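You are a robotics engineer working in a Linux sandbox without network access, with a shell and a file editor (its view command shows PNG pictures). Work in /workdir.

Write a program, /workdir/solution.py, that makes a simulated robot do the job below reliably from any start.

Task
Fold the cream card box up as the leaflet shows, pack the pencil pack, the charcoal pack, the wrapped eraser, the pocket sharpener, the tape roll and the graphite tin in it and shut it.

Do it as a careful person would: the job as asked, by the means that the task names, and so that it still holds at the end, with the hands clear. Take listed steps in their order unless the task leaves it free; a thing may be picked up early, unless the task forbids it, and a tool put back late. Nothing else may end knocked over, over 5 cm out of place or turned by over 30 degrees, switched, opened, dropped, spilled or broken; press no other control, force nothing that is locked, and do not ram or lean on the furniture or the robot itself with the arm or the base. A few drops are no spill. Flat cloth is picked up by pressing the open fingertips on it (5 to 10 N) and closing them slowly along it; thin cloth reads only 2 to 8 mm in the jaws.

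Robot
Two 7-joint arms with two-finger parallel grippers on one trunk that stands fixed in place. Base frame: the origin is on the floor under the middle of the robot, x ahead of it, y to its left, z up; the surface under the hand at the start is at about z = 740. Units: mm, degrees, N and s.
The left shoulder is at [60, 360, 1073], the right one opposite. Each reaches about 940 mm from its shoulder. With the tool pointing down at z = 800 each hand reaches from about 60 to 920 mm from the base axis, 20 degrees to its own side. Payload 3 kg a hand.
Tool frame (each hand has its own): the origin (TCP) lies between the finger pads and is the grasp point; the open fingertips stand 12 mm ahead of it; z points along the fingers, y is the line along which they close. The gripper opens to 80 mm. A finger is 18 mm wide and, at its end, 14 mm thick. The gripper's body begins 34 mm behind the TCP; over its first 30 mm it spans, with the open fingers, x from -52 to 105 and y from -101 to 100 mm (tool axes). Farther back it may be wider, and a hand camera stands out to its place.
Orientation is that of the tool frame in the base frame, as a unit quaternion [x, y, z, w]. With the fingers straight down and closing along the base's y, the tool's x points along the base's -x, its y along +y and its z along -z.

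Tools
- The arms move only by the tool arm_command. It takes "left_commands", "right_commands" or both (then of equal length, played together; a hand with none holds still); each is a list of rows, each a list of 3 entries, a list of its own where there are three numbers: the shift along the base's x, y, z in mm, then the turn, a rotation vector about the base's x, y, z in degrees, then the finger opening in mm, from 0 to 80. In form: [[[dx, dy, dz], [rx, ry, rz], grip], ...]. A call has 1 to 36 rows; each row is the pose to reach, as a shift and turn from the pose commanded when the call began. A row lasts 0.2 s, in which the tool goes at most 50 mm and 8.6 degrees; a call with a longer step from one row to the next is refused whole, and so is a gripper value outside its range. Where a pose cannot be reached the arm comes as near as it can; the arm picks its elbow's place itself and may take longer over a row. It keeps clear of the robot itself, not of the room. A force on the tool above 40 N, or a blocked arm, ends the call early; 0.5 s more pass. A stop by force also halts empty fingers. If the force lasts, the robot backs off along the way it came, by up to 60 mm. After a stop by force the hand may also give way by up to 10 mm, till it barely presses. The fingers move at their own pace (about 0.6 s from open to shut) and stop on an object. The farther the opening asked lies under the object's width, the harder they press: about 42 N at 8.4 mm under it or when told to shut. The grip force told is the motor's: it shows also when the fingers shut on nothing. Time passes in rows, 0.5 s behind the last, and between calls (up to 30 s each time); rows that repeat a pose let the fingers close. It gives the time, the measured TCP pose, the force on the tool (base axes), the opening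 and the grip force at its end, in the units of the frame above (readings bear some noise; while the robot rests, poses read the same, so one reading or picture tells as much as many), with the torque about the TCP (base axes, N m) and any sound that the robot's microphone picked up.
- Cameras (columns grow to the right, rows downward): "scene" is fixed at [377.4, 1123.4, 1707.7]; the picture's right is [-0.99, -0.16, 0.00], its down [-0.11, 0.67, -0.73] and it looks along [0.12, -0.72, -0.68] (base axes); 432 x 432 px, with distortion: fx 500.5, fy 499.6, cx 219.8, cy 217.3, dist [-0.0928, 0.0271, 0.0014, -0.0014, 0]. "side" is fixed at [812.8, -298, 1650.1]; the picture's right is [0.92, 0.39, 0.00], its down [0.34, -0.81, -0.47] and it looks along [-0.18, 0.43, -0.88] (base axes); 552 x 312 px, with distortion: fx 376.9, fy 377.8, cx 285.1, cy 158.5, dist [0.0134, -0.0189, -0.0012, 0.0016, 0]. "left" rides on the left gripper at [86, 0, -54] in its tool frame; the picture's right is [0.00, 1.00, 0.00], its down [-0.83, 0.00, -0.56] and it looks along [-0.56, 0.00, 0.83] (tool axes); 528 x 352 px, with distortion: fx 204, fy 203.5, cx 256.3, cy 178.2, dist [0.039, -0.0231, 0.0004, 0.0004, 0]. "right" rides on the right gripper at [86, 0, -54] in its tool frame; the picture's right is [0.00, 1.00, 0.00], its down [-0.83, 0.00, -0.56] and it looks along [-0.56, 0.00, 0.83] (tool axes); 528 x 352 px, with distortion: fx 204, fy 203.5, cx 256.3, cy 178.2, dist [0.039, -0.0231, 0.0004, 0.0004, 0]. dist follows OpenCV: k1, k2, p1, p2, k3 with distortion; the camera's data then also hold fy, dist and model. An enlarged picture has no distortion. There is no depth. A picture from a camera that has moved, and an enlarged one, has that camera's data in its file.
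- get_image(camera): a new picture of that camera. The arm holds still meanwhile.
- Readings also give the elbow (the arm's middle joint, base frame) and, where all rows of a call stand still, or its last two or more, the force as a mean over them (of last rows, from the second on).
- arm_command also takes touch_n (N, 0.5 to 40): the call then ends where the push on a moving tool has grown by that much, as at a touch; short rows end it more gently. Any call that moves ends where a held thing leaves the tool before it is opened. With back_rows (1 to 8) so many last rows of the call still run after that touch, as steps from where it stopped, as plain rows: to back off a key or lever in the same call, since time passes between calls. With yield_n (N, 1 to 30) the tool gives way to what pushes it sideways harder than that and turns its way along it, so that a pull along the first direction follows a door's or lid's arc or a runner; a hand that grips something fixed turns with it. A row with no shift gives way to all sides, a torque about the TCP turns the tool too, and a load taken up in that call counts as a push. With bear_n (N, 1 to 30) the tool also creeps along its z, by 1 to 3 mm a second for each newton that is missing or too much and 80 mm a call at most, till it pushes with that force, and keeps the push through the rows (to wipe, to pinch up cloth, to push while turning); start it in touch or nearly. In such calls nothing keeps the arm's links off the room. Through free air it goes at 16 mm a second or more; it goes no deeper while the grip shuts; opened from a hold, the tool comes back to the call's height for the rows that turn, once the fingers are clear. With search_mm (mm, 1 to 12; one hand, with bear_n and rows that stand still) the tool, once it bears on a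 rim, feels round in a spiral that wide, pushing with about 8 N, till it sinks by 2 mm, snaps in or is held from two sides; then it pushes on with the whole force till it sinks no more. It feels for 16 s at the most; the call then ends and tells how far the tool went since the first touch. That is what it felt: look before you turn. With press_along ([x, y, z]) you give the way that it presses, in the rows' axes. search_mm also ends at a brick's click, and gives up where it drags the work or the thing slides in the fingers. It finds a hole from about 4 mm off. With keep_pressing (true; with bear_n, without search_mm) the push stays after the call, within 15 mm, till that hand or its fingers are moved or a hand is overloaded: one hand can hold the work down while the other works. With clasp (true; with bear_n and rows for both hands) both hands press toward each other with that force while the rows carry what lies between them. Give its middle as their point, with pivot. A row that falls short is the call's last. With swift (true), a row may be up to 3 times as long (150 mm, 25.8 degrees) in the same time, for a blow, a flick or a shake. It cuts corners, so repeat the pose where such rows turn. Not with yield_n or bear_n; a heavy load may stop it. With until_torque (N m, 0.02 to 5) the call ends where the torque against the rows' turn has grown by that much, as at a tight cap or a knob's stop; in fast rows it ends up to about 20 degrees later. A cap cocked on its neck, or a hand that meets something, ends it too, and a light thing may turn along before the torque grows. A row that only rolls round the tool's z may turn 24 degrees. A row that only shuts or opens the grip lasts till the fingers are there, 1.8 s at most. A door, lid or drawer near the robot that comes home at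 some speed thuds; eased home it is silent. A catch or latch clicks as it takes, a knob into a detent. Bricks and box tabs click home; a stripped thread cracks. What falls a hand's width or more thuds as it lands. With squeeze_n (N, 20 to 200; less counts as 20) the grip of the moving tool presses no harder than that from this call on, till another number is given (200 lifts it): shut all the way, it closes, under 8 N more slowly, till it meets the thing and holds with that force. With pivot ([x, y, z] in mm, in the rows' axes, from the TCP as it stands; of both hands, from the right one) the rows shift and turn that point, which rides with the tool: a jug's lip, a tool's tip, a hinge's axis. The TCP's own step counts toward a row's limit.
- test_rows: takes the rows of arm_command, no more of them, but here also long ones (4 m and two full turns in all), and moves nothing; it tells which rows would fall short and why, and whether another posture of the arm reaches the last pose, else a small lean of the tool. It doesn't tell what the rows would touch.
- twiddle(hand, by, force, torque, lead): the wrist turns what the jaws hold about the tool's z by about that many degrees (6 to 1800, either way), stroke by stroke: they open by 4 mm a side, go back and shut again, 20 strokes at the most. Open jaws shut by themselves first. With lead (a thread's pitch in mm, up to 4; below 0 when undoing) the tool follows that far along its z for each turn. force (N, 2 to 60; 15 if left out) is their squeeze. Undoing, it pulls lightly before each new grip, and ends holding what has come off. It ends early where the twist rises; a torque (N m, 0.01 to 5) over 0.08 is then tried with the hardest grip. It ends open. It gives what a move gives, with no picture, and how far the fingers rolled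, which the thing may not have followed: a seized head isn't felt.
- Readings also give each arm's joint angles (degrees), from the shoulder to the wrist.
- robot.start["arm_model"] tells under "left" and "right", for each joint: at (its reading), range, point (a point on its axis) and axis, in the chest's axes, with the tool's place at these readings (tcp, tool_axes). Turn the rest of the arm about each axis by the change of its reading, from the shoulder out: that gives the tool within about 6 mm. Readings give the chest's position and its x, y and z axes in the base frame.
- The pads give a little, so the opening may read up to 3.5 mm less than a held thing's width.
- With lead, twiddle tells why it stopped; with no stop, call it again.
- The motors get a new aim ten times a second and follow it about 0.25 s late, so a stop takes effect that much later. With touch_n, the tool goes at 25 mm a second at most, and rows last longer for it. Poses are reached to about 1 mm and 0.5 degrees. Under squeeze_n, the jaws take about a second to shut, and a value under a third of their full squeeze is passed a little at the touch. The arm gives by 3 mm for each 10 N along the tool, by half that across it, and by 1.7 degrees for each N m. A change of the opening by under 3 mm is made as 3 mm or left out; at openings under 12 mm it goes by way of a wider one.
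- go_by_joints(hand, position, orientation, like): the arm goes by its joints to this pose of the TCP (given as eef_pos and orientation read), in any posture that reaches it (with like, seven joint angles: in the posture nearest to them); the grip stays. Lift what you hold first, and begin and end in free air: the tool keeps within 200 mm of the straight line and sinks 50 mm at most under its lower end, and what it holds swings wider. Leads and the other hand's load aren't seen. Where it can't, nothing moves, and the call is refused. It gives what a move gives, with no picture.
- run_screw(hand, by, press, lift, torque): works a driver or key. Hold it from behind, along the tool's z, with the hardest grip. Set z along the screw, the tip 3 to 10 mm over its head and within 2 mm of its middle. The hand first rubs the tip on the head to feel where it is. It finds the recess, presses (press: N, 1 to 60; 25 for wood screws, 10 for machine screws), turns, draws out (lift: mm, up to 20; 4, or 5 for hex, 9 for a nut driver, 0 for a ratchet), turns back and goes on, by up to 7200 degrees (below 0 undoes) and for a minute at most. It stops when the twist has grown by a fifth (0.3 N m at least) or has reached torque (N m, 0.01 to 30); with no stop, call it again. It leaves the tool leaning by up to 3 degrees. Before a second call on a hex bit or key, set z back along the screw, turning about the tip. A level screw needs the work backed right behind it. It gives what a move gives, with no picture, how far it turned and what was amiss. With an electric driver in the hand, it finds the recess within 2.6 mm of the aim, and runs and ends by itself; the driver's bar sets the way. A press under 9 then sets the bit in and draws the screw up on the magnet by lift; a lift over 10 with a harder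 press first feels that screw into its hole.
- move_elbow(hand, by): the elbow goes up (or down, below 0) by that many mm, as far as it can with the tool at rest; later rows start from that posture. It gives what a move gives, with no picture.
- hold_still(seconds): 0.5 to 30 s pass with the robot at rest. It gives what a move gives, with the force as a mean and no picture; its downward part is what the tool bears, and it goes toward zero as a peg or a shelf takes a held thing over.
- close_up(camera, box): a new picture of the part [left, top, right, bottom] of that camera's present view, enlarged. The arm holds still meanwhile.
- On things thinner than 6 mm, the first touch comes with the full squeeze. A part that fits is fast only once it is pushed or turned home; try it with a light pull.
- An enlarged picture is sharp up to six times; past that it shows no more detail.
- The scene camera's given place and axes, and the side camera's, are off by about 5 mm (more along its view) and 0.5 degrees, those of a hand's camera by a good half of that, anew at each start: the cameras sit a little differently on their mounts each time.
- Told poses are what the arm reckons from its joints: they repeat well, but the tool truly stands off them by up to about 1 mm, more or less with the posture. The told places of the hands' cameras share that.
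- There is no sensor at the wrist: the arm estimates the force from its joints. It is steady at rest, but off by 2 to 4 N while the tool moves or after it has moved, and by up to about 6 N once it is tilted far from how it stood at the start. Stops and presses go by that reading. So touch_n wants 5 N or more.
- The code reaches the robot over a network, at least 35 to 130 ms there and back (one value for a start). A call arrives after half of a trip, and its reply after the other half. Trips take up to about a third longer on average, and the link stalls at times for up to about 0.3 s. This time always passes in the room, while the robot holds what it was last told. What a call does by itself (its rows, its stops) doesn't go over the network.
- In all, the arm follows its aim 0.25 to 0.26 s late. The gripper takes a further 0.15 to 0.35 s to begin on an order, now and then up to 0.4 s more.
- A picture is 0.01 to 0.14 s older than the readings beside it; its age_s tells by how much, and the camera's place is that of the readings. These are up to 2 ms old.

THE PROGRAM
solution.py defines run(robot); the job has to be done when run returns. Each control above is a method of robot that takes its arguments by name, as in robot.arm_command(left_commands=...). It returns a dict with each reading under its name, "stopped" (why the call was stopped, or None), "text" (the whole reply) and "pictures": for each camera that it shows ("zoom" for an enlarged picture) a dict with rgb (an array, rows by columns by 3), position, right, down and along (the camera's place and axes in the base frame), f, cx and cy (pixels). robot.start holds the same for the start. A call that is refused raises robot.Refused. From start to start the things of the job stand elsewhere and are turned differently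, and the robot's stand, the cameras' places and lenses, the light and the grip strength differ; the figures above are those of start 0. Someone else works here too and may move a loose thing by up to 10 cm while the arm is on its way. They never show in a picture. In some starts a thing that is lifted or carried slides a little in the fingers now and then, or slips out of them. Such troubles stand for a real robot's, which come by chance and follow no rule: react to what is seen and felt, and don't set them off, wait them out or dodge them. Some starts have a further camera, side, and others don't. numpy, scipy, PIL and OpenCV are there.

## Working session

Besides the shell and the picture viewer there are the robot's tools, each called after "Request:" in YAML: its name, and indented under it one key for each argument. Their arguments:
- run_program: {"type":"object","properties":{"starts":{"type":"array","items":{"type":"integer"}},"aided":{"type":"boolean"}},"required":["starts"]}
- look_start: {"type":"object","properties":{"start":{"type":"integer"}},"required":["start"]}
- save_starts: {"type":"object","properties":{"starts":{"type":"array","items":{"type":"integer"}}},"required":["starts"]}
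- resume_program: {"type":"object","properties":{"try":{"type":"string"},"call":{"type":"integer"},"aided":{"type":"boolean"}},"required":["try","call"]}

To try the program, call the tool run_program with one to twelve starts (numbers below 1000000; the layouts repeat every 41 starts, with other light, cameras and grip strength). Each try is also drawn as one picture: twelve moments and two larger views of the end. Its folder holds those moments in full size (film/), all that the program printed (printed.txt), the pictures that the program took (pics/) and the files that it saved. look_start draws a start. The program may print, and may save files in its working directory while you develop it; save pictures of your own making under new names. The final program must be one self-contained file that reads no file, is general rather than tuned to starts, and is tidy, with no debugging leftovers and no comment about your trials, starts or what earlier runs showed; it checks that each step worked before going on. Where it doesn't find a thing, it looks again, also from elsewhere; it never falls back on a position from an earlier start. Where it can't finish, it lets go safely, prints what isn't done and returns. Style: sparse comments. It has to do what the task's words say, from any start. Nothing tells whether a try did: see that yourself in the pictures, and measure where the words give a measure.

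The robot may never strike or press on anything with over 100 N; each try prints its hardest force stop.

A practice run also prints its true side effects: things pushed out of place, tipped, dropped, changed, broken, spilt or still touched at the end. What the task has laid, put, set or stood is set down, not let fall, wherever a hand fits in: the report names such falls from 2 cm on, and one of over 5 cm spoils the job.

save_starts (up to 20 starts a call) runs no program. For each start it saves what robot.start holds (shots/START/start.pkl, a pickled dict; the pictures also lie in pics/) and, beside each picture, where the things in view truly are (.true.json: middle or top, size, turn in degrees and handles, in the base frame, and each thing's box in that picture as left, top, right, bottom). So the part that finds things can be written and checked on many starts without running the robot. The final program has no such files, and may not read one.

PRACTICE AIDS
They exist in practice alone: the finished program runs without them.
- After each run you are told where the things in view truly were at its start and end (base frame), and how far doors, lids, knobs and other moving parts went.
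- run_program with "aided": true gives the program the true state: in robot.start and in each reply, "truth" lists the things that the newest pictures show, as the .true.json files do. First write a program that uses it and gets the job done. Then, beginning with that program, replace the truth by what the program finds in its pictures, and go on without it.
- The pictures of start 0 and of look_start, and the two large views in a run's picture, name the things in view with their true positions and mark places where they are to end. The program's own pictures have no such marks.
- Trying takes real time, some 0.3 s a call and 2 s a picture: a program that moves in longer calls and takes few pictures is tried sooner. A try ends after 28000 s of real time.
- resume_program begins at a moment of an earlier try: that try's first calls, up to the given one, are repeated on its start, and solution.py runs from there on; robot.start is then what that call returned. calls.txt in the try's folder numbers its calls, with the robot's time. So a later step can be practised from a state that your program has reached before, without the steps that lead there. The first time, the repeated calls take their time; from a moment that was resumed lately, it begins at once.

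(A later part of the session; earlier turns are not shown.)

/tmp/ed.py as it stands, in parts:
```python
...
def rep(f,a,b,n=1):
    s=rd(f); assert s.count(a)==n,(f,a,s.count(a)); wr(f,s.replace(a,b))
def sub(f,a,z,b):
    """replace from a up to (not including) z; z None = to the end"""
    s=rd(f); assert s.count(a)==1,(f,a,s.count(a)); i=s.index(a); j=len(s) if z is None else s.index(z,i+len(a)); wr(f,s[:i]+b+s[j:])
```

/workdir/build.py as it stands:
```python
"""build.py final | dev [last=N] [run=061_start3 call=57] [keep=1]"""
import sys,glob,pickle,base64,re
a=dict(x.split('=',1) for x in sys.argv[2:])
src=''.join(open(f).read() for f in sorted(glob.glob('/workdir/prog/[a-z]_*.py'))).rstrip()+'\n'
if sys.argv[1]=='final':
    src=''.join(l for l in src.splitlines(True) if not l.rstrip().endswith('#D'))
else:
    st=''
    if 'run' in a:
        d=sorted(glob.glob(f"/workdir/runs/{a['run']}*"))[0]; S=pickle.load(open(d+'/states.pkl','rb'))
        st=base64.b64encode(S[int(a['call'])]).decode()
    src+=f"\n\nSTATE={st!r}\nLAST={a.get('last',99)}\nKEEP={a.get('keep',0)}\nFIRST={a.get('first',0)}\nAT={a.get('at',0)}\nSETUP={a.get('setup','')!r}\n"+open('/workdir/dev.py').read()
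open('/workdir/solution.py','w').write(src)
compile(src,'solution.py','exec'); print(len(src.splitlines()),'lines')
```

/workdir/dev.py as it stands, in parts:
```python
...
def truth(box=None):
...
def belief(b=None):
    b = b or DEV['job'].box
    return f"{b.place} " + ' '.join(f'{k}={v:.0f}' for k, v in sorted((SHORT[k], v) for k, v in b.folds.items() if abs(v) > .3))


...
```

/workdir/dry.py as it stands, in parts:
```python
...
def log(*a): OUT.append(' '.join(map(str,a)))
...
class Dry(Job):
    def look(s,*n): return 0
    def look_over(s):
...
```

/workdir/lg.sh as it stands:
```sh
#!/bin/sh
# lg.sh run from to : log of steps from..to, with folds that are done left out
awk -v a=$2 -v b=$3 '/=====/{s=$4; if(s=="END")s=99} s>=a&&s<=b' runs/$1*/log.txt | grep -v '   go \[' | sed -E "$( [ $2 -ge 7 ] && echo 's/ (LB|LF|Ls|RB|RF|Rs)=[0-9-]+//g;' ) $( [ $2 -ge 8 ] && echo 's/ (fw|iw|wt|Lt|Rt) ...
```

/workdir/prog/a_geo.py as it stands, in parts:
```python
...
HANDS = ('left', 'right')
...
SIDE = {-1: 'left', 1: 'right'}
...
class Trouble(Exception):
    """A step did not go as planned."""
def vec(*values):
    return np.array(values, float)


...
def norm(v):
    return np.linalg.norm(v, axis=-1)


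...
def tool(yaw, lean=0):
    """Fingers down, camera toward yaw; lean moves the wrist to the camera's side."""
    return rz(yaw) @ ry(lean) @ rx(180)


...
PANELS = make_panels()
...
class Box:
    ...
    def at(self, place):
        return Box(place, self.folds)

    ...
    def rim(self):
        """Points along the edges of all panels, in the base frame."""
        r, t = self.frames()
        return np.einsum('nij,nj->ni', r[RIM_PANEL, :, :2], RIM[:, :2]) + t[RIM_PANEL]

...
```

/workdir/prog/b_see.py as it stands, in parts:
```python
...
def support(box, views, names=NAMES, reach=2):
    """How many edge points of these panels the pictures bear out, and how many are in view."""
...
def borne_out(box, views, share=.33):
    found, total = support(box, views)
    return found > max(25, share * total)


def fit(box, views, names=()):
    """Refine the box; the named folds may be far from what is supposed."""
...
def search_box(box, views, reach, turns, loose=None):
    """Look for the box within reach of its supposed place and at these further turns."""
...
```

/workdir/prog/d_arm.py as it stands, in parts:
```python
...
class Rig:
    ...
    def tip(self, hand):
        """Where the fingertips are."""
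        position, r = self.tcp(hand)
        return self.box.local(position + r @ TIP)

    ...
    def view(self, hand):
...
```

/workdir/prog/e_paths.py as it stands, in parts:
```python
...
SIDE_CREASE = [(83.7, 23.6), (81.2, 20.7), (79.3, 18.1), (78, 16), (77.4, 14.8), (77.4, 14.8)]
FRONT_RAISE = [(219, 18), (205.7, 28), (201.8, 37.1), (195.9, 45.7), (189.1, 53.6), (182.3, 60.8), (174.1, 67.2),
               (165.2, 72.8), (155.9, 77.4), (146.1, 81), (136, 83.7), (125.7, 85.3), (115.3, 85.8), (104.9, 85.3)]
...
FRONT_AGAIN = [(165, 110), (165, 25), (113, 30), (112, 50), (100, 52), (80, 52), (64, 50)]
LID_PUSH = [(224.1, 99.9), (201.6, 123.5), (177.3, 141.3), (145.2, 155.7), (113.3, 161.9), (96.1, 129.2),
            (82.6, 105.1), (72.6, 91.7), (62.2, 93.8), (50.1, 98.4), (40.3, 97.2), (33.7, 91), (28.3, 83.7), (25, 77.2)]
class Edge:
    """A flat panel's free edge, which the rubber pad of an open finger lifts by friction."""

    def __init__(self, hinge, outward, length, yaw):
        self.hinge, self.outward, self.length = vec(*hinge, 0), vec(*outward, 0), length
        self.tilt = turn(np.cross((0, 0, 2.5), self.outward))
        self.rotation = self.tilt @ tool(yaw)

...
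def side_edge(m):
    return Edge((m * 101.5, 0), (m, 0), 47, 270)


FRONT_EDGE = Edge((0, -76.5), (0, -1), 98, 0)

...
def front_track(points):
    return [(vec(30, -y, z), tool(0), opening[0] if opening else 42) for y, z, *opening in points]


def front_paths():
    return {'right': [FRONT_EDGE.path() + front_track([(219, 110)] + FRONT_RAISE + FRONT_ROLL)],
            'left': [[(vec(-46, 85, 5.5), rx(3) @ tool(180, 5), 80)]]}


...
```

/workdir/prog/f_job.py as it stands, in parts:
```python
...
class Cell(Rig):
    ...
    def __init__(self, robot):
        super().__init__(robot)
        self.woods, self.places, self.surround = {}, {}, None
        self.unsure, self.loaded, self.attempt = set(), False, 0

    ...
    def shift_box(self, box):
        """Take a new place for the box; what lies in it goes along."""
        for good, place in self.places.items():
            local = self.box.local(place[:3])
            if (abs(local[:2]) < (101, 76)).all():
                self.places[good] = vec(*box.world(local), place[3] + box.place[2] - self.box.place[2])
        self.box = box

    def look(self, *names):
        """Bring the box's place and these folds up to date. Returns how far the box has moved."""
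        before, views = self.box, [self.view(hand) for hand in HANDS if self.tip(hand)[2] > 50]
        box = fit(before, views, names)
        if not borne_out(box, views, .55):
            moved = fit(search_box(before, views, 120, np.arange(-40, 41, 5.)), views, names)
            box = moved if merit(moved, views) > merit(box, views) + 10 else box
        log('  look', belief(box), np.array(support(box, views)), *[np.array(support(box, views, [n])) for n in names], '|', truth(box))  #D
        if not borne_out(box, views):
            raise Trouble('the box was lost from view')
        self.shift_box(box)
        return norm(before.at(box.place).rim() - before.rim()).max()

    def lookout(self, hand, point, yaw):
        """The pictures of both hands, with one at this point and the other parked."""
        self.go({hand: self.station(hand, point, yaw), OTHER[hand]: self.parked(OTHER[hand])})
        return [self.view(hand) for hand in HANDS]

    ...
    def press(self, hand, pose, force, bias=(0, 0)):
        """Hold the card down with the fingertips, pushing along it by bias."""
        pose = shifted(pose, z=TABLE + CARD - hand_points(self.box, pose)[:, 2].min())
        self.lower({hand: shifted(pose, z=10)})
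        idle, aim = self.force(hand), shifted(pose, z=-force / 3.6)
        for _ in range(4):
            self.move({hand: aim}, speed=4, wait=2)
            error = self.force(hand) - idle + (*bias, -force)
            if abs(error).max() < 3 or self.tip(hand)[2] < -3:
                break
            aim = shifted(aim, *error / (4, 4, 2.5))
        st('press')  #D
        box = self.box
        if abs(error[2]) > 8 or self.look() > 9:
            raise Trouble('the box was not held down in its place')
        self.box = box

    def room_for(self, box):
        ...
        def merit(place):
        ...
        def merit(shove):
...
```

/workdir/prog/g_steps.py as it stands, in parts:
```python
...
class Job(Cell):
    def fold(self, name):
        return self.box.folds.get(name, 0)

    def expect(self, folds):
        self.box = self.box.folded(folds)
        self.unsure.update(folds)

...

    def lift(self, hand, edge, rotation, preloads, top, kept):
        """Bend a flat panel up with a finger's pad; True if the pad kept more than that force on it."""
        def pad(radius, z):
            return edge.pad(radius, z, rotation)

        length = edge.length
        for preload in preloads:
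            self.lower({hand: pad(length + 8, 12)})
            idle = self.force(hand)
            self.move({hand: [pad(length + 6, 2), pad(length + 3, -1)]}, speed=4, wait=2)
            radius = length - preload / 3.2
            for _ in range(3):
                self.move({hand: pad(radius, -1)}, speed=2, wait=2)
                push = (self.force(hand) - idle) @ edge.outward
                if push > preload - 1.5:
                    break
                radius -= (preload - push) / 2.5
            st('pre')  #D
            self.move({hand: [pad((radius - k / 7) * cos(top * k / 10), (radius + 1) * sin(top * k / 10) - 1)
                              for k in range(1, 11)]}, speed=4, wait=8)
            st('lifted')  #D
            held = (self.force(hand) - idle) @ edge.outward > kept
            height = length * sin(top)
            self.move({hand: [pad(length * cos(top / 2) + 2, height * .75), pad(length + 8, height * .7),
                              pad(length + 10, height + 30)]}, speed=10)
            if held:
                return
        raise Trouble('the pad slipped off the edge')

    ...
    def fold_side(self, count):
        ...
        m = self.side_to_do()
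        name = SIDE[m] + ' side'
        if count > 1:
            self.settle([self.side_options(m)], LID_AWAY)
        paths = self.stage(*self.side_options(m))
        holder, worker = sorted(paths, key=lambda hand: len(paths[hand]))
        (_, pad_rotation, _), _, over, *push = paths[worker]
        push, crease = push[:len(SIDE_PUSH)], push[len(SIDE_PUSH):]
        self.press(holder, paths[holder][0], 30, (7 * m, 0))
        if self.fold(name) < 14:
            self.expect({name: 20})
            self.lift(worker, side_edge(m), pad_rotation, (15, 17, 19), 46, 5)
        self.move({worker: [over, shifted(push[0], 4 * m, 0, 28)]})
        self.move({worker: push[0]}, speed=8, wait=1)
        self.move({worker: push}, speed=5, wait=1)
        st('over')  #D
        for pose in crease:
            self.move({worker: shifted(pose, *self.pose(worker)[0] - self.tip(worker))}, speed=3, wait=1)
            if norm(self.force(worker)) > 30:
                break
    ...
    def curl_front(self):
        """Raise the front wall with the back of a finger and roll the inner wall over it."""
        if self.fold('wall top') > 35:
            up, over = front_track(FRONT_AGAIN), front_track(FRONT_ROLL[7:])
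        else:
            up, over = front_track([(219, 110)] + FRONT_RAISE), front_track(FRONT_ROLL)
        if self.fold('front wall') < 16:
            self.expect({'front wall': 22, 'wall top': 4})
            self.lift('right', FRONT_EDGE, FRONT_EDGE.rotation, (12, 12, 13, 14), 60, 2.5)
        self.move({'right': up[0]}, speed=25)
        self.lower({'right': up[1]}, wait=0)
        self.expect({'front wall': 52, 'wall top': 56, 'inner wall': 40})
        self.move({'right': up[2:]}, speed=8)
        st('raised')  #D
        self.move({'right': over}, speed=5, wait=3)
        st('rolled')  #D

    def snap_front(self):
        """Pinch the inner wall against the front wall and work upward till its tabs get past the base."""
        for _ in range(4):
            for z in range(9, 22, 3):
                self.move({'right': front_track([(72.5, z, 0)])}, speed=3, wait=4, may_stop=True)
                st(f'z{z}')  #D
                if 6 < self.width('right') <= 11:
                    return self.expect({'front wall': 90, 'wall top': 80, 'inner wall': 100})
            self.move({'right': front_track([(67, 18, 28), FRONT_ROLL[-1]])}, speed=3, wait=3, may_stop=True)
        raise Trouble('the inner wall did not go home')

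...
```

```bash
cd /workdir; awk '/=====/{s=$4} s>=6&&s<=7' runs/063_start19/log.txt | grep -E "look|raised|^215" | head -8 | cut -c1-260; echo; for s in 10 16 8 35 24; do grep -E "raised" runs/063_start$s/log.txt | cut -c1-220; done; ls runs/063_start19/film runs/063_start19/pics | head -30; python3 - <<'EOF'
import json
for s in (19,10):
  for l in open(f'/workdir/runs/063_start{s}/replies.txt'):
    r=json.loads(l)
    if r['n'] in ((214,215,242) if s==19 else (202,203)):
        print(s,r['n'],{t['name'][15:]:(t.get('now'),t['centre']) for t in r.get('truth',[]) if 'side' in t['name'] or 'front ear' in t['name'] or 'inner' in t['name']}, r['right_torque'], r['right_elbow'], r['left_elbow'])
EOF
```

```text
177   320   look [521.  201.8 -14.5] LB=86 LF=85 Ls=90 RB=83 RF=-34 Rs=91 [262.7 403. ] | box[-0.   0.2]0.5/0 RB=84 RF=-34 Rs=91
183   329   look [521.  200.6 -14.6] LB=86 LF=86 Ls=90 RB=83 RF=-35 Rs=91 [155.5 238. ] | box[-0.3  1.3]0.6/0 RB=84 RF=-34 Rs=91
193   348   look [522.  201.3 -14.2] LB=86 LF=85 Ls=90 RB=84 RF=87 Rs=90 [241. 318.] [14. 18.] | box[-0.9 -0.5]0.2/0 RF=86 Rs=90
198   357   look [521.3 201.3 -14.4] LB=86 LF=85 Ls=91 RB=85 RF=85 Rs=90 [321. 548.] | box[-0.3 -0.4]0.4/0 LB=86 LF=86 Ls=90 RF=86
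203   364   look [521.  199.3 -14.5] LB=86 LF=87 Ls=91 RB=85 RF=87 Rs=90 [110.4 177. ] | box[-0.4  1.6]0.5/0 LB=86 Ls=90 RB=84
214   394 raised    L[-45.6  84.7   4.1][-1.7  2.9 29.6]79 R[  29.2 -105.2   86. ][ 0.9 -2.3  2.3]41 box[-0.3 -0.4]0.4/0 LB=86 Ls=89 RF=89 fw=87 iw=6 wt=13
215   400    >> arm_command stopped in row 27 (right hand): the force on the tool passed its limit at 55 N (the readings are from after the stop); the commanded pose is now the measured one
215   400 !! TROUBLE a move was stopped (stopped in row 27 (right hand): the force on the tool passed its limit at 55 N (the readings are from after the stop); the commanded pose is now the measured one)

202   367 raised    L[-45.5  84.9   4.6][-0.8  5.6 27.7]79 R[  29.6 -105.4   85.6][ 0.5 -3.3  2.2]42 box[ 0.5 -0.3]-0.2/0 LB=84 Ls=89 RF=89 fw=87 iw=7 wt=14
246   454 raised    L[-45.8  84.8   4.2][-2.5  4.6 28.1]79 R[  29.5 -105.5   86.4][-0.  -1.1  3.7]42 box[ 0.9 -0.9]0.3/0 LB=87 Ls=90 RF=89 fw=87 iw=7 wt=12
236   429 raised    L[-45.6  84.7   4.4][ 1.2  5.2 27.5]79 R[  30.3 -105.    86.7][ 1.5 -2.3  3.6]42 box[-0.3  1. ]0.6/0 LB=87 Ls=89 RF=89 fw=86 iw=7 wt=12
213   387 raised    L[-45.4  84.7   4.3][-1.8  3.  28.2]79 R[  29.3 -104.9   87.4][ 1.1 -3.4  2.6]42 box[-1.3  1.1]0.7/0 LB=86 Ls=89 RB=84 RF=89 fw=84 iw=8 wt=18
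277   522 raised    L[-45.6  83.7   4.8][-1.4  6.3 29.2]79 R[  30.2 -105.4   87.3][ 2.6 -0.2  2.6]42 box[-0.2 -0.5]0.5/0 LB=86 Ls=89 RF=89 fw=85 iw=7 wt=16
runs/063_start19/film:
00_0s.png
01_34s.png
02_59s.png
03_84s.png
04_114s.png
05_144s.png
06_180s.png
07_228s.png
08_287s.png
09_361s.png
10_462s.png
11_599s.png

runs/063_start19/pics:
000_left.json
000_left.png
000_right.json
000_right.png
000_scene.json
000_scene.png
000_side.json
000_side.png
002_left.json
002_left.png
003_right.json
003_right.png
005_left.json
005_left.png
006_right.jsonTraceback (most recent call last):
  File "<stdin>", line 6, in <module>
KeyError: 'centre'
```

View /workdir/runs/063_start19/film.png

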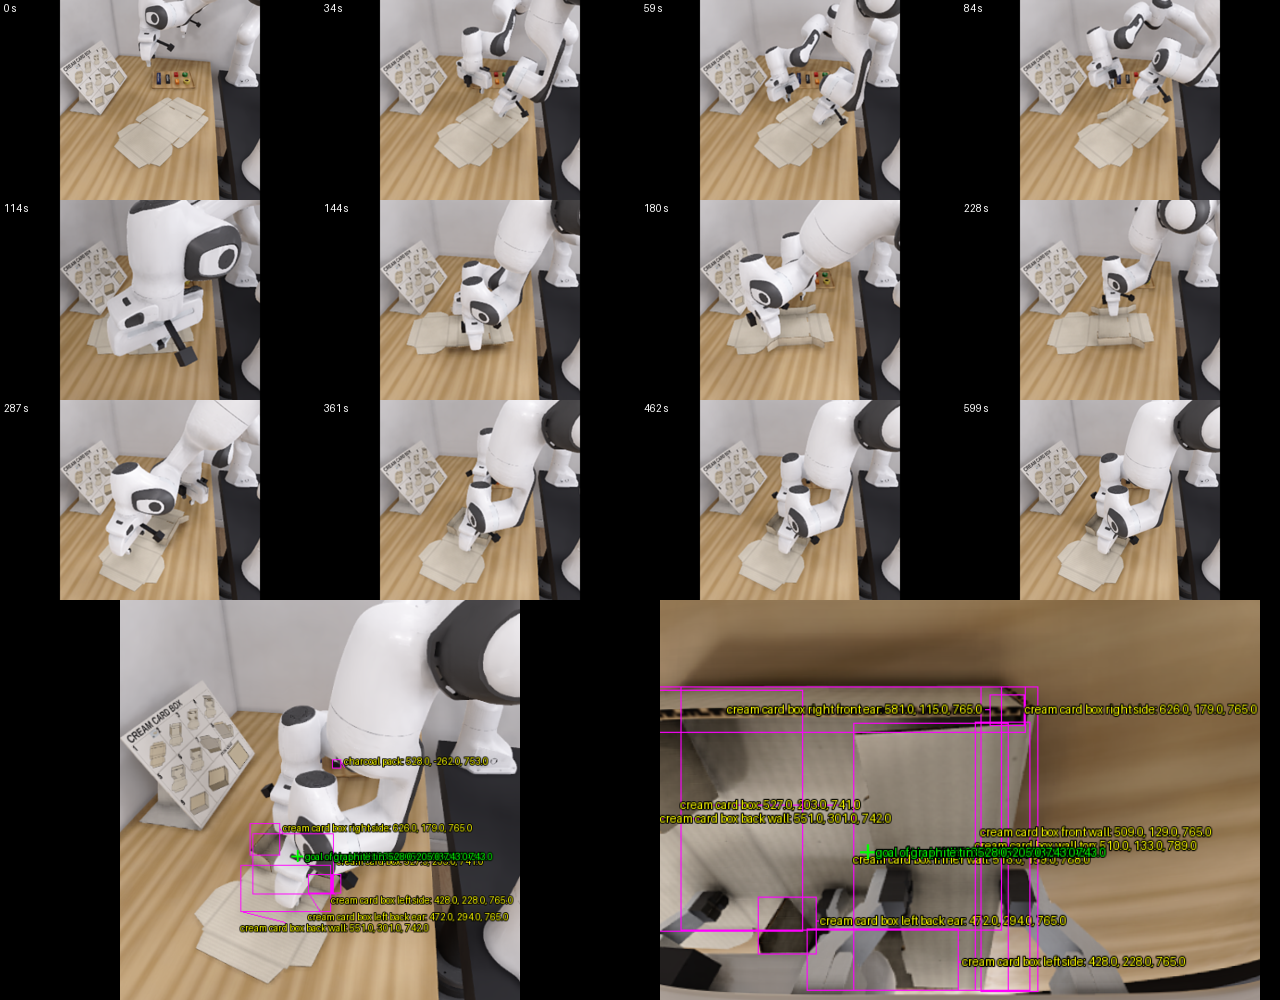

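```bash
cd /workdir; ./lg.sh 063_start24 7 7 150 | grep -E "press|pre |lifted|rolled|z[0-9]|TROUBLE|look" | head -30; echo; ./lg.sh 063_start8 1 1 170 | head -16; echo; ./lg.sh 063_start8 3 3 220 | tail -12; echo;  ./lg.sh 063_start16 18 18 200 | tail -5; echo; grep -hE " (pre|lifted) " runs/063_start{10,16,8,35,19}/log.txt | sed -E 's/ +/ /g; s/\[ /[/g' | awk '{print $1,$3,$0}' | cut -c1-150 | sed -E 's/ box.*\/0//' | cut -d' ' -f1,2,6-
```

```text
214 387 look [560.8 238.9 -14.3] [278.8 540] | box[-0.8 -0.1]0.3/0 wt=1
218 394 press L[-45.3 84.8 5.1][-0.1 3.5 24.5]80 R[1.6 -142.2 132.7][2.4 0.4 0.4]80 box[-0.6 -1.1]0.3/0 wt=1
219 394 look [560.1 236.5 -14.3] [97.1 173] | box[-0.5 1.5]0.3/0 wt=1
223 401 pre L[-45.5 84.7 5.1][0.2 3.4 24]80 R[0.3 -135.4 2.1][1 -12.8 5.2]80 box[-0.8 -0.1]0.3/0 wt=1
225 410 lifted L[-45.5 85.3 5][-0.3 4.3 24.5]79 R[0.7 -83.6 83.6][2.8 -1 1.7]80 box[-0.8 -0.1]0.3/0 fw=46 iw=10 wt=19
231 421 pre L[-45.6 85.2 5][-0.1 4.1 24.1]80 R[1.2 -133.1 2.8][1 -10.7 7.3]80 box[-0.8 -0.1]0.3/0 fw=4 wt=7
233 430 lifted L[-45.6 85.1 5][-0.4 3.8 24.5]80 R[0.4 -82.8 82][1.8 -0.7 -0.1]80 box[-0.8 -0.1]0.3/0 fw=52 iw=6 wt=15
239 441 pre L[-45.6 85 5][-0.2 3.8 24.2]80 R[0.7 -133.4 2.7][1.4 -11.8 6.3]80 box[-0.8 -0.1]0.3/0 fw=4 wt=8
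241 450 lifted L[-45.7 85 5][-0.5 3.5 24.6]80 R[-0.2 -83.1 81.4][2.9 0.7 -0.5]80 box[-0.8 -0.1]0.3/0 fw=52 iw=6 wt=15
248 462 pre L[-45.8 85 5][-0.4 3.6 24.2]80 R[1.2 -133.2 2.5][3.3 -12.5 8.6]80 box[-0.8 -0.1]1.3/0 fw=4 wt=8
250 471 lifted L[-45.8 85 5][-0.6 3.4 24.7]80 R[-0.1 -82.1 81.3][2.6 0.1 -0.4]80 box[-0.8 -0.1]1.3/0 fw=53 iw=6 wt=14
251 474 !! TROUBLE the pad slipped off the edge
267 504 look [559.3 238.5 -13.5] fw=26 wt=3 [303 486] | box[-0.4 0.4]0.5/0 fw=25 wt=8
272 512 press L[-45.7 84.3 4.8][-1.7 7.2 29.8]79 R[-0.8 -142.9 132.9][1.6 1.1 -1.1]80 box[-0.4 0.4]0.5/0 wt=8
273 512 look [559 238.1 -13.7] fw=26 wt=3 [91.5 125] | box[-0.2 0.9]0.7/0 wt=8
279 531 rolled L[-45.2 83.9 5.3][-0.2 -0.7 30.6]80 R[30.5 -64.1 11.9][3.6 1.7 7]27 box[-0.4 0.4]0.5/0 fw=90 iw=56 wt=98
281 533 z9 L[-45.1 84.5 5.7][1.4 -0.9 23.3]80 R[30.9 -72.8 11.8][1.2 0.7 7]9 box[-0.4 0.4]0.5/0 fw=90 iw=110 wt=70
295 552 look [559.1 241.1 -13.7] fw=87 iw=100 wt=80 [266.4 492] [0.9 41] | box[-0.1 -0.1]0.7/0 fw=90 iw=99 wt=80

 14 19 ===== 1 fold side 1 (real 27 cpu 8)
 14 19 stage 13 [-14 40 60 117 -47 48 97] [-46 28 60 131 -23 39 -84]
 19 31 look [538.2 151.7 -113.6] [269 426] | box[-0.1 -0.3]0.6/0 
 25 40 press L[-55.1 0.8 4.3][-6.9 1.6 29.6]60 R[116.7 -0.8 132.2][-1 1.6 0.7]80 box[-0.1 -0.3]0.6/0 
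 26 40 look [538.8 151.9 -113.7] [114 136] | box[0.3 -0.8]0.7/0 
 31 49 pre L[-54.9 0.8 4.3][-6.9 2 28.8]60 R[107.6 -0 2][16.6 0.2 7.1]80 box[-0.1 -0.3]0.6/0 
 32 51 >> arm_command stopped in row 8 (left hand): the force on the tool passed its limit at 43 N (the readings are from after the stop); the commanded pose is now the m
 32 51 !! TROUBLE a move was stopped (stopped in row 8 (left hand): the force on the tool passed its limit at 43 N (the readings are from after the stop); the commanded p
 32 51 L[-56.5 0.4 4.7][-0.1 3.1 2.9]60 R[103.4 0.7 16.2][0.3 0.8 -1.6]80 box[-2.4 -0.2]0.6/0 Rs=3
 43 67 over [538.3 153.9 -113.3] Rs=4 [819.4 1215] | box[-0.4 0.6]0.3/0 Rs=3
 43 67 stage 13 [-14 40 60 117 -47 48 97] [-46 28 60 131 -23 39 -84]
 48 82 look [539.1 154.1 -113.6] Rs=4 [278.7 427] | box[0.1 -0]0.6/0 Rs=3
 54 91 press L[-55.5 1.1 4.3][-4.8 2.2 28.3]60 R[117.7 -0 132.1][0.4 1.2 -2.3]80 box[0.1 -0]0.6/0 Rs=3
 55 91 look [539.3 154 -113.5] Rs=4 [104 134] | box[0.2 -0.3]0.5/0 Rs=3
 60 100 pre L[-55.4 1 4.3][-5.5 2.6 27.5]60 R[108 0 1.8][17 -0.5 7]80 box[0.1 -0]0.6/0 Rs=2
 61 104 lifted L[-55.9 1 4.3][-6.4 2.6 27.5]60 R[94.6 0.6 32.6][14.8 0.5 7.9]80 box[-1.2 0.5]0.6/0 Rs=45

113 209 look [537.6 155 -113.1] LB=-37 LF=-34 Ls=94 RB=-35 RF=-35 Rs=94 [323.2 487] | box[-0.5 1.2]0.1/0 Ls=93 RB=-36 RF=-34 Rs=92
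117 219 slid L[-184.7 302 300][1.8 -0.2 -1.3]0 R[100.3 0.7 27.9][0.6 0.1 0.3]3 box[-0.5 1.9]0.0/0 Ls=93 RB=-36 RF=-34 Rs=90
121 222 look [518.6 201.8 -14.9] LB=-37 LF=-34 Ls=94 RB=-34 RF=-34 Rs=89 [372.9 553] | box[1.3 0.6]-0.1/0 Ls=93 RB=-36 RF=-34 Rs=90
121 222 stage 6 [3 -8 0 162 -0 26 108] [33 21 15 122 -9 38 69]
126 233 look [518.9 201.5 -14.7] LB=-36 LF=-36 Ls=94 RB=-35 RF=-33 Rs=90 [263.9 431] | box[0.9 0.8]-0.3/0 LB=-36 LF=-34 Ls=93
132 242 press L[-124.4 114.1 129.7][0.7 2.5 -0.4]40 R[-34.5 -148.9 1][-0.8 -2 20.4]79 box[0.9 0.8]-0.3/0 LB=-36 LF=-34 Ls=93 RF=-34
133 242 look [516.6 203.3 -15.3] LB=-36 LF=-36 Ls=94 RB=-35 RF=-33 Rs=90 [104.1 153] | box[3.6 -0.3]0.3/0 LB=-36 LF=-34 Ls=93 RF=-34
138 256 ear L[-79.8 32.9 28.1][2.8 1.9 -0.6]2 R[-34.5 -149 1][-1.6 -1.8 21.1]80 box[0.6 1.7]-0.3/0 LB=152 LF=-34 Ls=89 RF=-34
143 261 look [519.6 201 -14.7] LB=1 LF=-34 Ls=90 RB=-34 RF=-33 Rs=89 [428.9 626] [7 23] | box[-0.8 0.8]-0.3/0 LB=87 LF=-34 Ls=89
143 261 !! TROUBLE the left back ear stands at 1 degrees
143 261 L[-56.1 74.8 129.4][1.3 -0.6 -1]30 R[-36.4 -153.1 130.2][1 0.4 -0.2]80 box[-0.8 0.8]-0.3/0 LB=87 LF=-34 Ls=89
151 273 over [518.4 201.2 -14.7] LB=87 LF=-34 Ls=90 RB=-35 RF=-34 Rs=88 [835.9 1262] | box[0.3 0.9]-0.3/0 LF=-34 Ls=89 RF=-34 Rs=90

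472 860 out L[-95 191.8 110.1][-1.2 -1.3 -1.1]3 R[141.3 197.1 102.9][0.8 0.4 -0.1]30 box[3.9 -0.4]0.5/0 Lw=93 Rw=91 bw=37 flap=55
477 865 look [517.7 204.2 -90.2] Lw=92 Rw=49 bw=37 flap=54 lid=-1 [134.5 239] [12.1 26] | box[2.2 1.3]0.2/0 Lw=92 Rw=91 bw=37 flap=55
477 865 !! TROUBLE the right wing stands at 49 degrees
477 865 L[-92.2 157.4 228.5][-0.9 -2 -0.6]50 R[180 185.6 289][1.2 -0.8 0.4]70 box[2.2 1.3]0.2/0 Lw=92 Rw=91 bw=37 flap=55
485 877 over [517 202.6 -89.7] Lw=92 Rw=92 bw=35 flap=56 lid=2 [677.6 1116] | box[0.6 2]-0.3/0 Rw=91

32 pre pre L[55. -0.1 7.8][7.8 1.5 28.1]0 R[-107.3 -0.1 1.8][-16. -5.3 6.3]80 
33 lifted lifted L[55. -0.1 7.8][8.1 1.5 27.8]0 R[-96.2 0.2 32.3][-19.3 -4.9 9.6]80 Ls=41
65 pre pre L[107.2 -0.2 2.7][15.7 -1.5 -1.6]80 R[-54.7 0.3 7.1][-7.4 -3.8 28.8]0 LB=-36 LF=-35 Ls=93
66 lifted lifted L[93.7 -0.5 35.4][12.4 0.1 3.5]80 R[-54.7 0.3 7.1][-7.2 -3.8 28.6]0 LB=-36 LF=-35 Ls=93 Rs=45
195 pre L[-45.5 85. 4.7][-0.7 6.2 27.2]79 R[0.2 -135.6 2.1][0.2 -13.6 8.1]80 LB=84 LF=86 Ls=90 RF=87 wt=1
197 lifted L[-45.6 85.2 4.7][-1. 6.2 27.6]79 R[-0.3 -83.8 83.8][0.4 -4.7 3.6]80 LB=84 LF=87 Ls=90 RF=87 fw=47 iw=11 
64 pre pre L[-109.2 -1.1 2.2][-15.5 0.4 -0.7]80 R[54.6 -0.8 8.3][9.8 1.1 31.3]0 
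65 lifted lifted L[-95.3 -1.8 35.2][-10.6 -1.1 5.3]80 R[54.5 -0.7 8.3][9.3 0.9 30.9]0 Ls=46
110 pre L[-56. 0.1 6.6][-6.8 -3.5 27. ]0 R[107.5 -0. 2.1][13.6 -4.4 7.9]80 LB=-36 LF=-35 Ls=90
111 lifted L[-56. 0.1 6.6][-6.8 -3.5 27. ]0 R[95.9 0.5 32.9][17.1 -5.2 6.7]80 LB=-36 LF=-35 Ls=90 Rs=41
239 pre L[-45.9 85. 4.1][-2.7 5.7 27.7]79 R[0.2 -135.2 2. ][-3.1 -14.2 6.4]80 LB=87 LF=87 Ls=90 RF=86 wt=1
241 lifted L[-46. 85.1 4.1][-2.9 5.7 28. ]79 R[0.3 -83.9 84. ][-1.3 -2.4 2.2]80 LB=87 LF=87 Ls=90 RF=87 fw=48 iw=10 w
31 pre pre L[-54.9 0.8 4.3][-6.9 2. 28.8]60 R[107.6 -0. 2. ][16.6 0.2 7.1]80 
60 pre pre L[-55.4 1. 4.3][-5.5 2.6 27.5]60 R[108. 0. 1.8][17. -0.5 7. ]80 Rs=2
61 lifted lifted L[-55.9 1. 4.3][-6.4 2.6 27.5]60 R[94.6 0.6 32.6][14.8 0.5 7.9]80 Rs=45
92 pre pre L[-109.4 0.1 2.3][-13.4 0.3 0.5]80 R[54. 1. 3.5][7.4 -0.3 30.4]60 RB=-36 RF=-34 Rs=92
93 lifted lifted L[-95.3 0.1 35.9][-13.8 -0.8 4. ]80 R[54.1 1.1 3.5][7.4 -0.1 30.2]60 Ls=47 RB=-36 RF=-34 Rs=92
229 pre L[-45.8 84.6 4.4][1.2 5.4 27.1]79 R[1. -134.3 1.2][-1. -11.2 3.2]80 LB=87 LF=86 Ls=90 RF=86
231 lifted L[-45.7 84.8 4.4][1.1 5.7 27.4]79 R[0.5 -83.3 82.9][2.4 -3.4 1. ]80 LB=87 LF=87 Ls=90 RF=86 fw=49 iw=10 w
29 pre pre L[-110.1 -0.6 2.2][-12.9 1.1 1.4]80 R[54.3 1. 4.4][6.7 0.5 28.8]60 
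30 lifted lifted L[-96.2 0.2 36. ][-12.6 -3. 8.9]80 R[54.4 1. 4.4][7.1 0.8 28.6]60 Ls=46
74 pre pre L[-55.4 0.2 6.3][-5.7 -2.4 29.5]0 R[108.1 -0.3 1.9][15.4 -2. 7.4]80 LB=-36 LF=-34 Ls=90
75 lifted lifted L[-55.4 0.2 6.3][-5.7 -2.4 29.4]0 R[96.2 -0.1 32.9][17. -3.4 8.9]80 LB=-36 LF=-34 Ls=90 Rs=42
206 pre L[-45.5 84.7 4.3][-2.1 2.9 28. ]79 R[0.2 -134.5 2. ][-0.4 -14.2 6.7]80 LB=86 LF=86 Ls=90 RF=86
208 lifted L[-45.3 84.9 4.3][-2.4 3.4 28.3]79 R[0.1 -83.2 83.6][1.5 -5.4 1.1]80 LB=86 LF=87 Ls=90 RF=87 fw=46 iw=11
30 pre pre L[-55.3 1. 6.2][-6.9 2.1 30.7]0 R[108.5 -1.4 1.9][16.1 4.2 2.2]80 
31 lifted lifted L[-55.3 1. 6.2][-6.8 2.3 30.5]0 R[95.8 -1.4 34.3][14.9 -0.8 4.2]80 Rs=44
76 pre pre L[-109.1 0.3 1.8][-13.6 -1.6 3.5]80 R[54.2 2.1 4.6][7.3 -0.1 29. ]60 RB=-36 RF=-34 Rs=90
77 lifted lifted L[-95. 0.7 35.1][-13.7 -0.9 8.7]80 R[54.5 2.1 4.6][7.6 0. 29. ]60 Ls=46 RB=-36 RF=-34 Rs=90
207 pre L[-45.8 84.8 4.2][-1.9 3.4 29.1]79 R[-0.4 -135.7 2. ][-1.5 -12. 4. ]80 LB=86 LF=86 Ls=90 RF=86
209 lifted L[-45.6 85. 4.1][-2.1 3.7 29.5]79 R[-0.5 -84.7 83.8][2. -3.4 -0. ]80 LB=86 LF=86 Ls=89 RF=86 fw=48 iw=10
```

```bash
cd /workdir; cat > /tmp/e2.py <<'EOF'
exec(open('/tmp/ed.py').read())
D,E,F,G='d_arm.py','e_paths.py','f_job.py','g_steps.py'
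sub(E,"FRONT_RAISE = [","LID_PUSH",'''FRONT_RAISE = [(198, 110), (198, 18), (184.7, 28), (180.8, 37.1), (174.9, 45.7), (168.1, 53.6), (161.3, 60.8), (153.1, 67.2),
               (144.2, 72.8), (134.9, 77.4), (125.1, 81), (115, 83.7), (104.7, 85.3), (94.3, 85.8), (83.9, 85.3)]
FRONT_ROLL = [(78.9, 84.2), (73.2, 81.8), (67.7, 78.3), (62.9, 73.9), (58.8, 68.7), (50.7, 64.7), (42.8, 58.5), (35.9, 50),
              (35.3, 42.7), (35.9, 35.6, 46), (37.7, 29.3, 43), (41, 23, 40), (45, 17, 35), (48.5, 12, 31), (51, 9, 28)]
FRONT_AGAIN = [(144, 110), (144, 25), (92, 30), (91, 50), (79, 52), (59, 52), (43, 50)]
''')
rep(E,'''    return [(vec(30, -y, z), tool(0), opening[0] if opening else 42) for y, z, *opening in points]
''','''    """Poses for a track of the inner finger's pad."""
    return [(vec(30, -y - opening / 2, z), tool(0), opening) for point in points for y, z, opening in [(*point, 50)[:3]]]
''')
rep(E,"front_track([(219, 110)] + FRONT_RAISE + FRONT_ROLL)","front_track(FRONT_RAISE + FRONT_ROLL)")
rep(G,"front_track([(219, 110)] + FRONT_RAISE)","front_track(FRONT_RAISE)")
rep(G,"        if self.fold('wall top') > 35:","        if self.fold('wall top') + self.fold('inner wall') > 70:")
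rep(G,"front_track([(67, 18, 28), FRONT_ROLL[-1]])","front_track([(53, 18, 28), FRONT_ROLL[-1]])")
sub(G,"    def lift(self, hand","        def pad(",'''    def lift(self, hand, edge, rotation, preloads, top):
        """Bend a flat panel up with a finger's pad, pressing harder each time that the pad slips off."""
''')
rep(G,'''        length = edge.length
''','''        length = edge.length
        self.expect({edge.panel: 21})
''')
rep(G,"@ edge.outward > kept","@ edge.outward > 5")
rep(G,'''            if held:
                return
''','''            if held or self.glance(edge.panel)[1].folds[edge.panel] > 14:
                return
''')
rep(G,'''            self.expect({name: 20})
            self.lift(worker, side_edge(m), pad_rotation, (15, 17, 19), 46, 5)''','''            self.lift(worker, side_edge(m), pad_rotation, (15, 17, 19), 46)''')
rep(G,'''            self.expect({'front wall': 22, 'wall top': 4})
            self.lift('right', FRONT_EDGE, FRONT_EDGE.rotation, (12, 12, 13, 14), 60, 2.5)''','''            self.lift('right', FRONT_EDGE, FRONT_EDGE.rotation, (12, 12, 13, 14), 60)''')
rep(G,"paths[holder][0], 30, (7 * m, 0))","paths[holder][0], 29, (7 * m, 0))")
rep(E,'''    def __init__(self, hinge, outward, length, yaw):
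        self.hinge, self.outward, self.length = vec(*hinge, 0), vec(*outward, 0), length
''','''    def __init__(self, panel, outward, length, yaw):
        self.panel, self.outward, self.length = panel, vec(*outward, 0), length
        self.hinge = PANELS[panel].pivot * (1, 1, 0)
''')
rep(E,"Edge((m * 101.5, 0), (m, 0), 47, 270)","Edge(SIDE[m] + ' side', (m, 0), 47, 270)")
rep(E,"Edge((0, -76.5), (0, -1), 98, 0)","Edge('front wall', (0, -1), 98, 0)")
sub(F,'    def look(self, *names):','    def lookout(','''    def glance(self, *names):
        """How far the box is from its supposed place, and the box with these folds as the hands see them."""
        views = [self.view(hand) for hand in HANDS if self.tip(hand)[2] > 50]
        box = fit(self.box, views, names)
        if not borne_out(box, views, .55):
            moved = fit(search_box(self.box, views, 120, np.arange(-40, 41, 5.)), views, names)
            box = moved if merit(moved, views) > merit(box, views) + 10 else box
        log('  look', belief(box), np.array(support(box, views)), *[np.array(support(box, views, [n])) for n in names], '|', truth(box))  #D
        if not borne_out(box, views):
            raise Trouble('the box was lost from view')
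        return norm(self.box.at(box.place).rim() - self.box.rim()).max(), box

    def look(self, *names):
        """Bring the box's place and these folds up to date. Returns how far the box has moved."""
        moved, box = self.glance(*names)
        self.shift_box(box)
        return moved

''')
rep(F,'''        box = self.box
        if abs(error[2]) > 8 or self.look() > 9:
            raise Trouble('the box was not held down in its place')
        self.box = box
''','''        if abs(error[2]) > 8 or self.glance()[0] > 9:
            raise Trouble('the box was not held down in its place')
''')
EOF
python3 /tmp/e2.py; sed -i 's/    def look(s,\*n): return 0/    def glance(s,*n): return 0,s.box/' dry.py; OMP_NUM_THREADS=1 python3 dry.py 0 19; python3 build.py dev run=061_start10 call=180 at=219 last=8 setup="job.expect({'front wall':52,'wall top':56,'inner wall':40})"
```

```text
0 edge 337 t 776 cpu 18 >520,240,-15 >520,200,-90 >520,200,-15 
19 edge 217 t 804 cpu 20 >440,200,-105 >520,200,-15 >480,200,-90 >520,200,-15 
1910 lines
```

Request:
resume_program:
  try: "061_start10"
  call: 219
  aided: true

```text
start 10: the program ran to its end; ended at 450 s after 29 calls; force stops 1, the hardest at 40 N; side effects: none; picture: runs/064_start10/film.png
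truly, at the start (base frame, mm): cream card box middle [423.0, 220.0, 741.0], turned 16.0 degrees; pencil pack middle [544.0, -135.0, 753.0], turned 10.0 degrees; cream card box inside top [422.0, 222.0, 743.0], turned 16.0 degrees; charcoal pack middle [545.0, -198.0, 753.0], turned 10.0 degrees; wrapped eraser middle [519.0, -265.0, 753.0], turned 10.0 degrees; pocket sharpener middle [613.0, -248.0, 755.0], turned 10.0 degrees; tape roll middle [531.0, -328.0, 754.0], turned 10.0 degrees; graphite tin middle [625.0, -311.0, 754.0], turned 10.0 degrees; goods tray middle [561.0, -229.0, 746.0], turned 10.0 degrees; cream card box right front ear middle [572.0, 157.0, 741.0], turned to -0.0 degrees (shut 90.0, open 0.0); cream card box inner wall middle [466.0, 73.0, 741.0], turned to -0.0 degrees (shut 90.0, open 0.0); cream card box wall top middle [459.0, 98.0, 741.0], turned to -0.0 degrees (shut 90.0, open 0.0); cream card box front wall middle [451.0, 124.0, 741.0], turned to -0.0 degrees (shut 90.0, open 0.0); cream card box right side middle [543.0, 255.0, 741.0], turned to 0.0 degrees (shut 90.0, open 0.0); box leaflet middle [894.0, 239.0, 873.0], turned -86.0 degrees; cream card box right back ear middle [514.0, 351.0, 741.0], turned to 0.0 degrees (shut 90.0, open 0.0)
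truly, at the end (base frame, mm): cream card box middle [525.0, 204.0, 742.0], turned -14.0 degrees; pencil pack middle [544.0, -135.0, 753.0], turned 10.0 degrees; cream card box inside top [525.0, 206.0, 743.0], turned -14.0 degrees; charcoal pack middle [545.0, -198.0, 753.0], turned 10.0 degrees; wrapped eraser middle [519.0, -265.0, 753.0], turned 10.0 degrees; pocket sharpener middle [613.0, -248.0, 755.0], turned 10.0 degrees; tape roll middle [531.0, -328.0, 754.0], turned 10.0 degrees; graphite tin middle [625.0, -311.0, 754.0], turned 10.0 degrees; cream card box wall top middle [506.0, 133.0, 789.0], turned to 80.0 degrees (shut 90.0, open 0.0); cream card box inner wall middle [507.0, 137.0, 767.0], turned to 99.0 degrees (shut 90.0, open 0.0); cream card box front wall middle [505.0, 130.0, 765.0], turned to 89.5 degrees (shut 90.0, open 0.0); cream card box right front ear middle [576.0, 115.0, 764.0], turned to 89.6 degrees (shut 90.0, open 0.0); cream card box left front ear middle [437.0, 151.0, 764.0], turned to 89.6 degrees (shut 90.0, open 0.0); cream card box lid middle [574.0, 393.0, 742.0], turned to -0.0 degrees (shut 90.0, open 0.0); cream card box left lid wing middle [463.0, 425.0, 742.0], turned to 0.1 degrees (shut 90.0, open 0.0); cream card box left back ear middle [472.0, 297.0, 764.0], turned to 83.6 degrees (shut 90.0, open 0.0)
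truly, parts that move: cream card box right front ear turns from 90 (shut) to 0 (open) degrees: -0 at the start, -62.7 to 151.9 on the way, 89.6 at the end; cream card box inner wall turns from 90 (shut) to 0 (open) degrees: -0 at the start, -0 to 109.6 on the way, 99 at the end; cream card box wall top turns from 90 (shut) to 0 (open) degrees: -0 at the start, -0 to 96.8 on the way, 80 at the end; cream card box front wall turns from 90 (shut) to 0 (open) degrees: -0 at the start, -1.7 to 90 on the way, 89.5 at the end; cream card box right side turns from 90 (shut) to 0 (open) degrees: 0 at the start, 0 to 157.6 on the way, 91.4 at the end; cream card box right back ear turns from 90 (shut) to 0 (open) degrees: 0 at the start, -66.1 to 146.8 on the way, 83.7 at the end; cream card box back wall turns from 90 (shut) to 0 (open) degrees: -0 at the start, -2.4 to 0.7 on the way, -0 at the end; cream card box right lid wing turns from 90 (shut) to 0 (open) degrees: 0 at the start, 0 to 0.1 on the way, 0.1 at the end
```

```bash
cd /workdir; ./lg.sh 064_start10 7 99 170; python3 build.py dev run=063_start19 call=193 last=8
```

```text
219 404 ===== 7 roll the front wall over (real 500 cpu 1)
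219 404 stage 8 [30 22 15 119 -7 38 -117] [-36 -2 45 152 -3 24 -2]
224 412 look [516.5 197.8 -15] fw=50 iw=41 wt=57 [376.8 579] | box[-0.6 0.1]-0.0/0 fw=51 iw=41 wt=54
228 419 press L[-46 84.9 4.5][-0.8 5.5 27.8]79 R[4.3 -140.6 143.5][0 -1.6 -0]80 box[-0.6 0.1]-0.0/0 iw=41 wt=54
229 419 look [516.4 197.7 -15.5] fw=50 iw=40 wt=56 [66 154] | box[-0.5 0.2]0.5/0 iw=41 wt=54
233 428 raised L[-45.7 87.7 4.7][-0.3 11.1 28.1]78 R[29.4 -68 50.5][0.4 -1 2.1]50 box[3.1 9.3]6.0/0 fw=70 iw=46 wt=67
234 432 rolled L[-45.5 85.9 4.6][0.4 7.2 27.2]78 R[29.7 -63.6 10.2][-0.7 0.9 4.2]28 box[3.7 7.4]5.0/0 fw=89 iw=86 wt=81
236 434 >> arm_command stopped in row 3 (left hand): the force on the tool passed its limit at 40 N (the readings are from after the stop); the commanded pose is now the 
236 434 z9 L[-45.7 83.5 5.5][0.7 -0.4 0]80 R[30.1 -65.3 11.4][1.1 -3.4 3.5]9 box[7.8 7.5]-0.0/0 fw=90 iw=110 wt=70
240 440 d3 L[-45.5 184.5 116.9][1.2 -0.6 -1]80 R[29.3 -64.1 11.3][1.2 -3.2 7.6]9 box[7.3 9.4]-0.0/0 fw=90 iw=108 wt=72
241 442 d6 L[-45.9 184.5 117.2][1.2 -0.6 -0.9]80 R[29.3 -64.1 11.1][-0.3 -6.1 13.4]9 box[7.3 9.4]-0.0/0 fw=90 iw=107 wt=74
242 444 d9 L[-46 184.5 117.2][1.2 -0.6 -0.9]80 R[29.5 -63.8 10.3][-1.3 -7.8 17]9 box[7.3 9.4]1.0/0 fw=90 iw=101 wt=80
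243 445 >> arm_command heard: click, click
243 445 d12 L[-45.9 184.5 117.2][1.2 -0.8 -1]80 R[29.8 -63.2 6][-0.7 -5.8 17.1]9 box[7.3 9.4]1.0/0 fw=90 iw=100 wt=80
248 450 look [524.6 204.6 -14.7] fw=87 iw=100 wt=80 [289.2 503] [3.5 41] | box[0.5 -0.5]0.7/0 fw=90 iw=99 wt=80
248 450 ===== END [524.6 204.6 -14.7] fw=87 iw=100 wt=80 | box[0.5 -0.5]0.7/0 fw=90 iw=99 wt=80 (real 570)
1910 lines
```

Request:
resume_program:
  try: "063_start19"
  call: 193
  aided: true

```text
start 19: the program ran to its end; ended at 426 s after 40 calls; force stops 0; side effects: none; picture: runs/065_start19/film.png
truly, at the start (base frame, mm): cream card box middle [444.0, 122.0, 741.0], turned -31.0 degrees; pencil pack middle [591.0, -260.0, 753.0], turned -78.0 degrees; cream card box inside top [445.0, 124.0, 743.0], turned -31.0 degrees; charcoal pack middle [528.0, -262.0, 753.0], turned -78.0 degrees; wrapped eraser middle [461.0, -237.0, 753.0], turned -78.0 degrees; pocket sharpener middle [480.0, -331.0, 755.0], turned -78.0 degrees; tape roll middle [398.0, -250.0, 754.0], turned -78.0 degrees; graphite tin middle [418.0, -344.0, 754.0], turned -78.0 degrees; cream card box right side middle [552.0, 58.0, 741.0], turned to 0.0 degrees (shut 90.0, open 0.0); cream card box right front ear middle [499.0, -30.0, 741.0], turned to -0.0 degrees (shut 90.0, open 0.0); cream card box right back ear middle [602.0, 144.0, 741.0], turned to 0.0 degrees (shut 90.0, open 0.0); cream card box front wall middle [393.0, 36.0, 741.0], turned to -0.0 degrees (shut 90.0, open 0.0); goods tray middle [498.0, -279.0, 746.0], turned -78.0 degrees; cream card box wall top middle [379.0, 13.0, 741.0], turned to -0.0 degrees (shut 90.0, open 0.0); cream card box back wall middle [495.0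, 208.0, 741.0], turned to -0.0 degrees (shut 90.0, open 0.0); cream card box inner wall middle [366.0, -10.0, 741.0], turned to -0.0 degrees (shut 90.0, open 0.0)
truly, at the end (base frame, mm): cream card box middle [522.0, 204.0, 742.0], turned -14.0 degrees; pencil pack middle [591.0, -260.0, 753.0], turned -78.0 degrees; cream card box inside top [522.0, 205.0, 743.0], turned -14.0 degrees; charcoal pack middle [528.0, -262.0, 753.0], turned -78.0 degrees; wrapped eraser middle [461.0, -237.0, 753.0], turned -78.0 degrees; pocket sharpener middle [480.0, -331.0, 755.0], turned -78.0 degrees; tape roll middle [398.0, -250.0, 754.0], turned -78.0 degrees; graphite tin middle [418.0, -344.0, 754.0], turned -78.0 degrees; cream card box wall top middle [503.0, 133.0, 789.0], turned to 80.1 degrees (shut 90.0, open 0.0); cream card box inner wall middle [504.0, 136.0, 767.0], turned to 98.9 degrees (shut 90.0, open 0.0); cream card box front wall middle [503.0, 129.0, 765.0], turned to 89.5 degrees (shut 90.0, open 0.0); cream card box right front ear middle [573.0, 115.0, 765.0], turned to 89.6 degrees (shut 90.0, open 0.0); cream card box lid middle [570.0, 393.0, 741.0], turned to 0.0 degrees (shut 90.0, open 0.0); cream card box left front ear middle [433.0, 151.0, 765.0], turned to 89.6 degrees (shut 90.0, open 0.0); cream card box right side middle [620.0, 178.0, 765.0], turned to 90.0 degrees (shut 90.0, open 0.0); cream card box left lid wing middle [460.0, 424.0, 742.0], turned to 0.1 degrees (shut 90.0, open 0.0)
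truly, parts that move: cream card box right side turns from 90 (shut) to 0 (open) degrees: 0 at the start, 0 to 157.5 on the way, 90 at the end; cream card box right front ear turns from 90 (shut) to 0 (open) degrees: -0 at the start, -62.7 to 151.4 on the way, 89.6 at the end; cream card box right back ear turns from 90 (shut) to 0 (open) degrees: 0 at the start, -65.5 to 147.7 on the way, 84.2 at the end; cream card box front wall turns from 90 (shut) to 0 (open) degrees: -0 at the start, -1 to 90.2 on the way, 89.5 at the end; cream card box wall top turns from 90 (shut) to 0 (open) degrees: -0 at the start, -0 to 97.5 on the way, 80.1 at the end; cream card box back wall turns from 90 (shut) to 0 (open) degrees: -0 at the start, -1.6 to 0.2 on the way, 0 at the end; cream card box inner wall turns from 90 (shut) to 0 (open) degrees: -0 at the start, -0 to 108.7 on the way, 98.9 at the end; cream card box lid turns from 90 (shut) to 0 (open) degrees: 0 at the start, -0.1 to 1.3 on the way, 0 at the end
```

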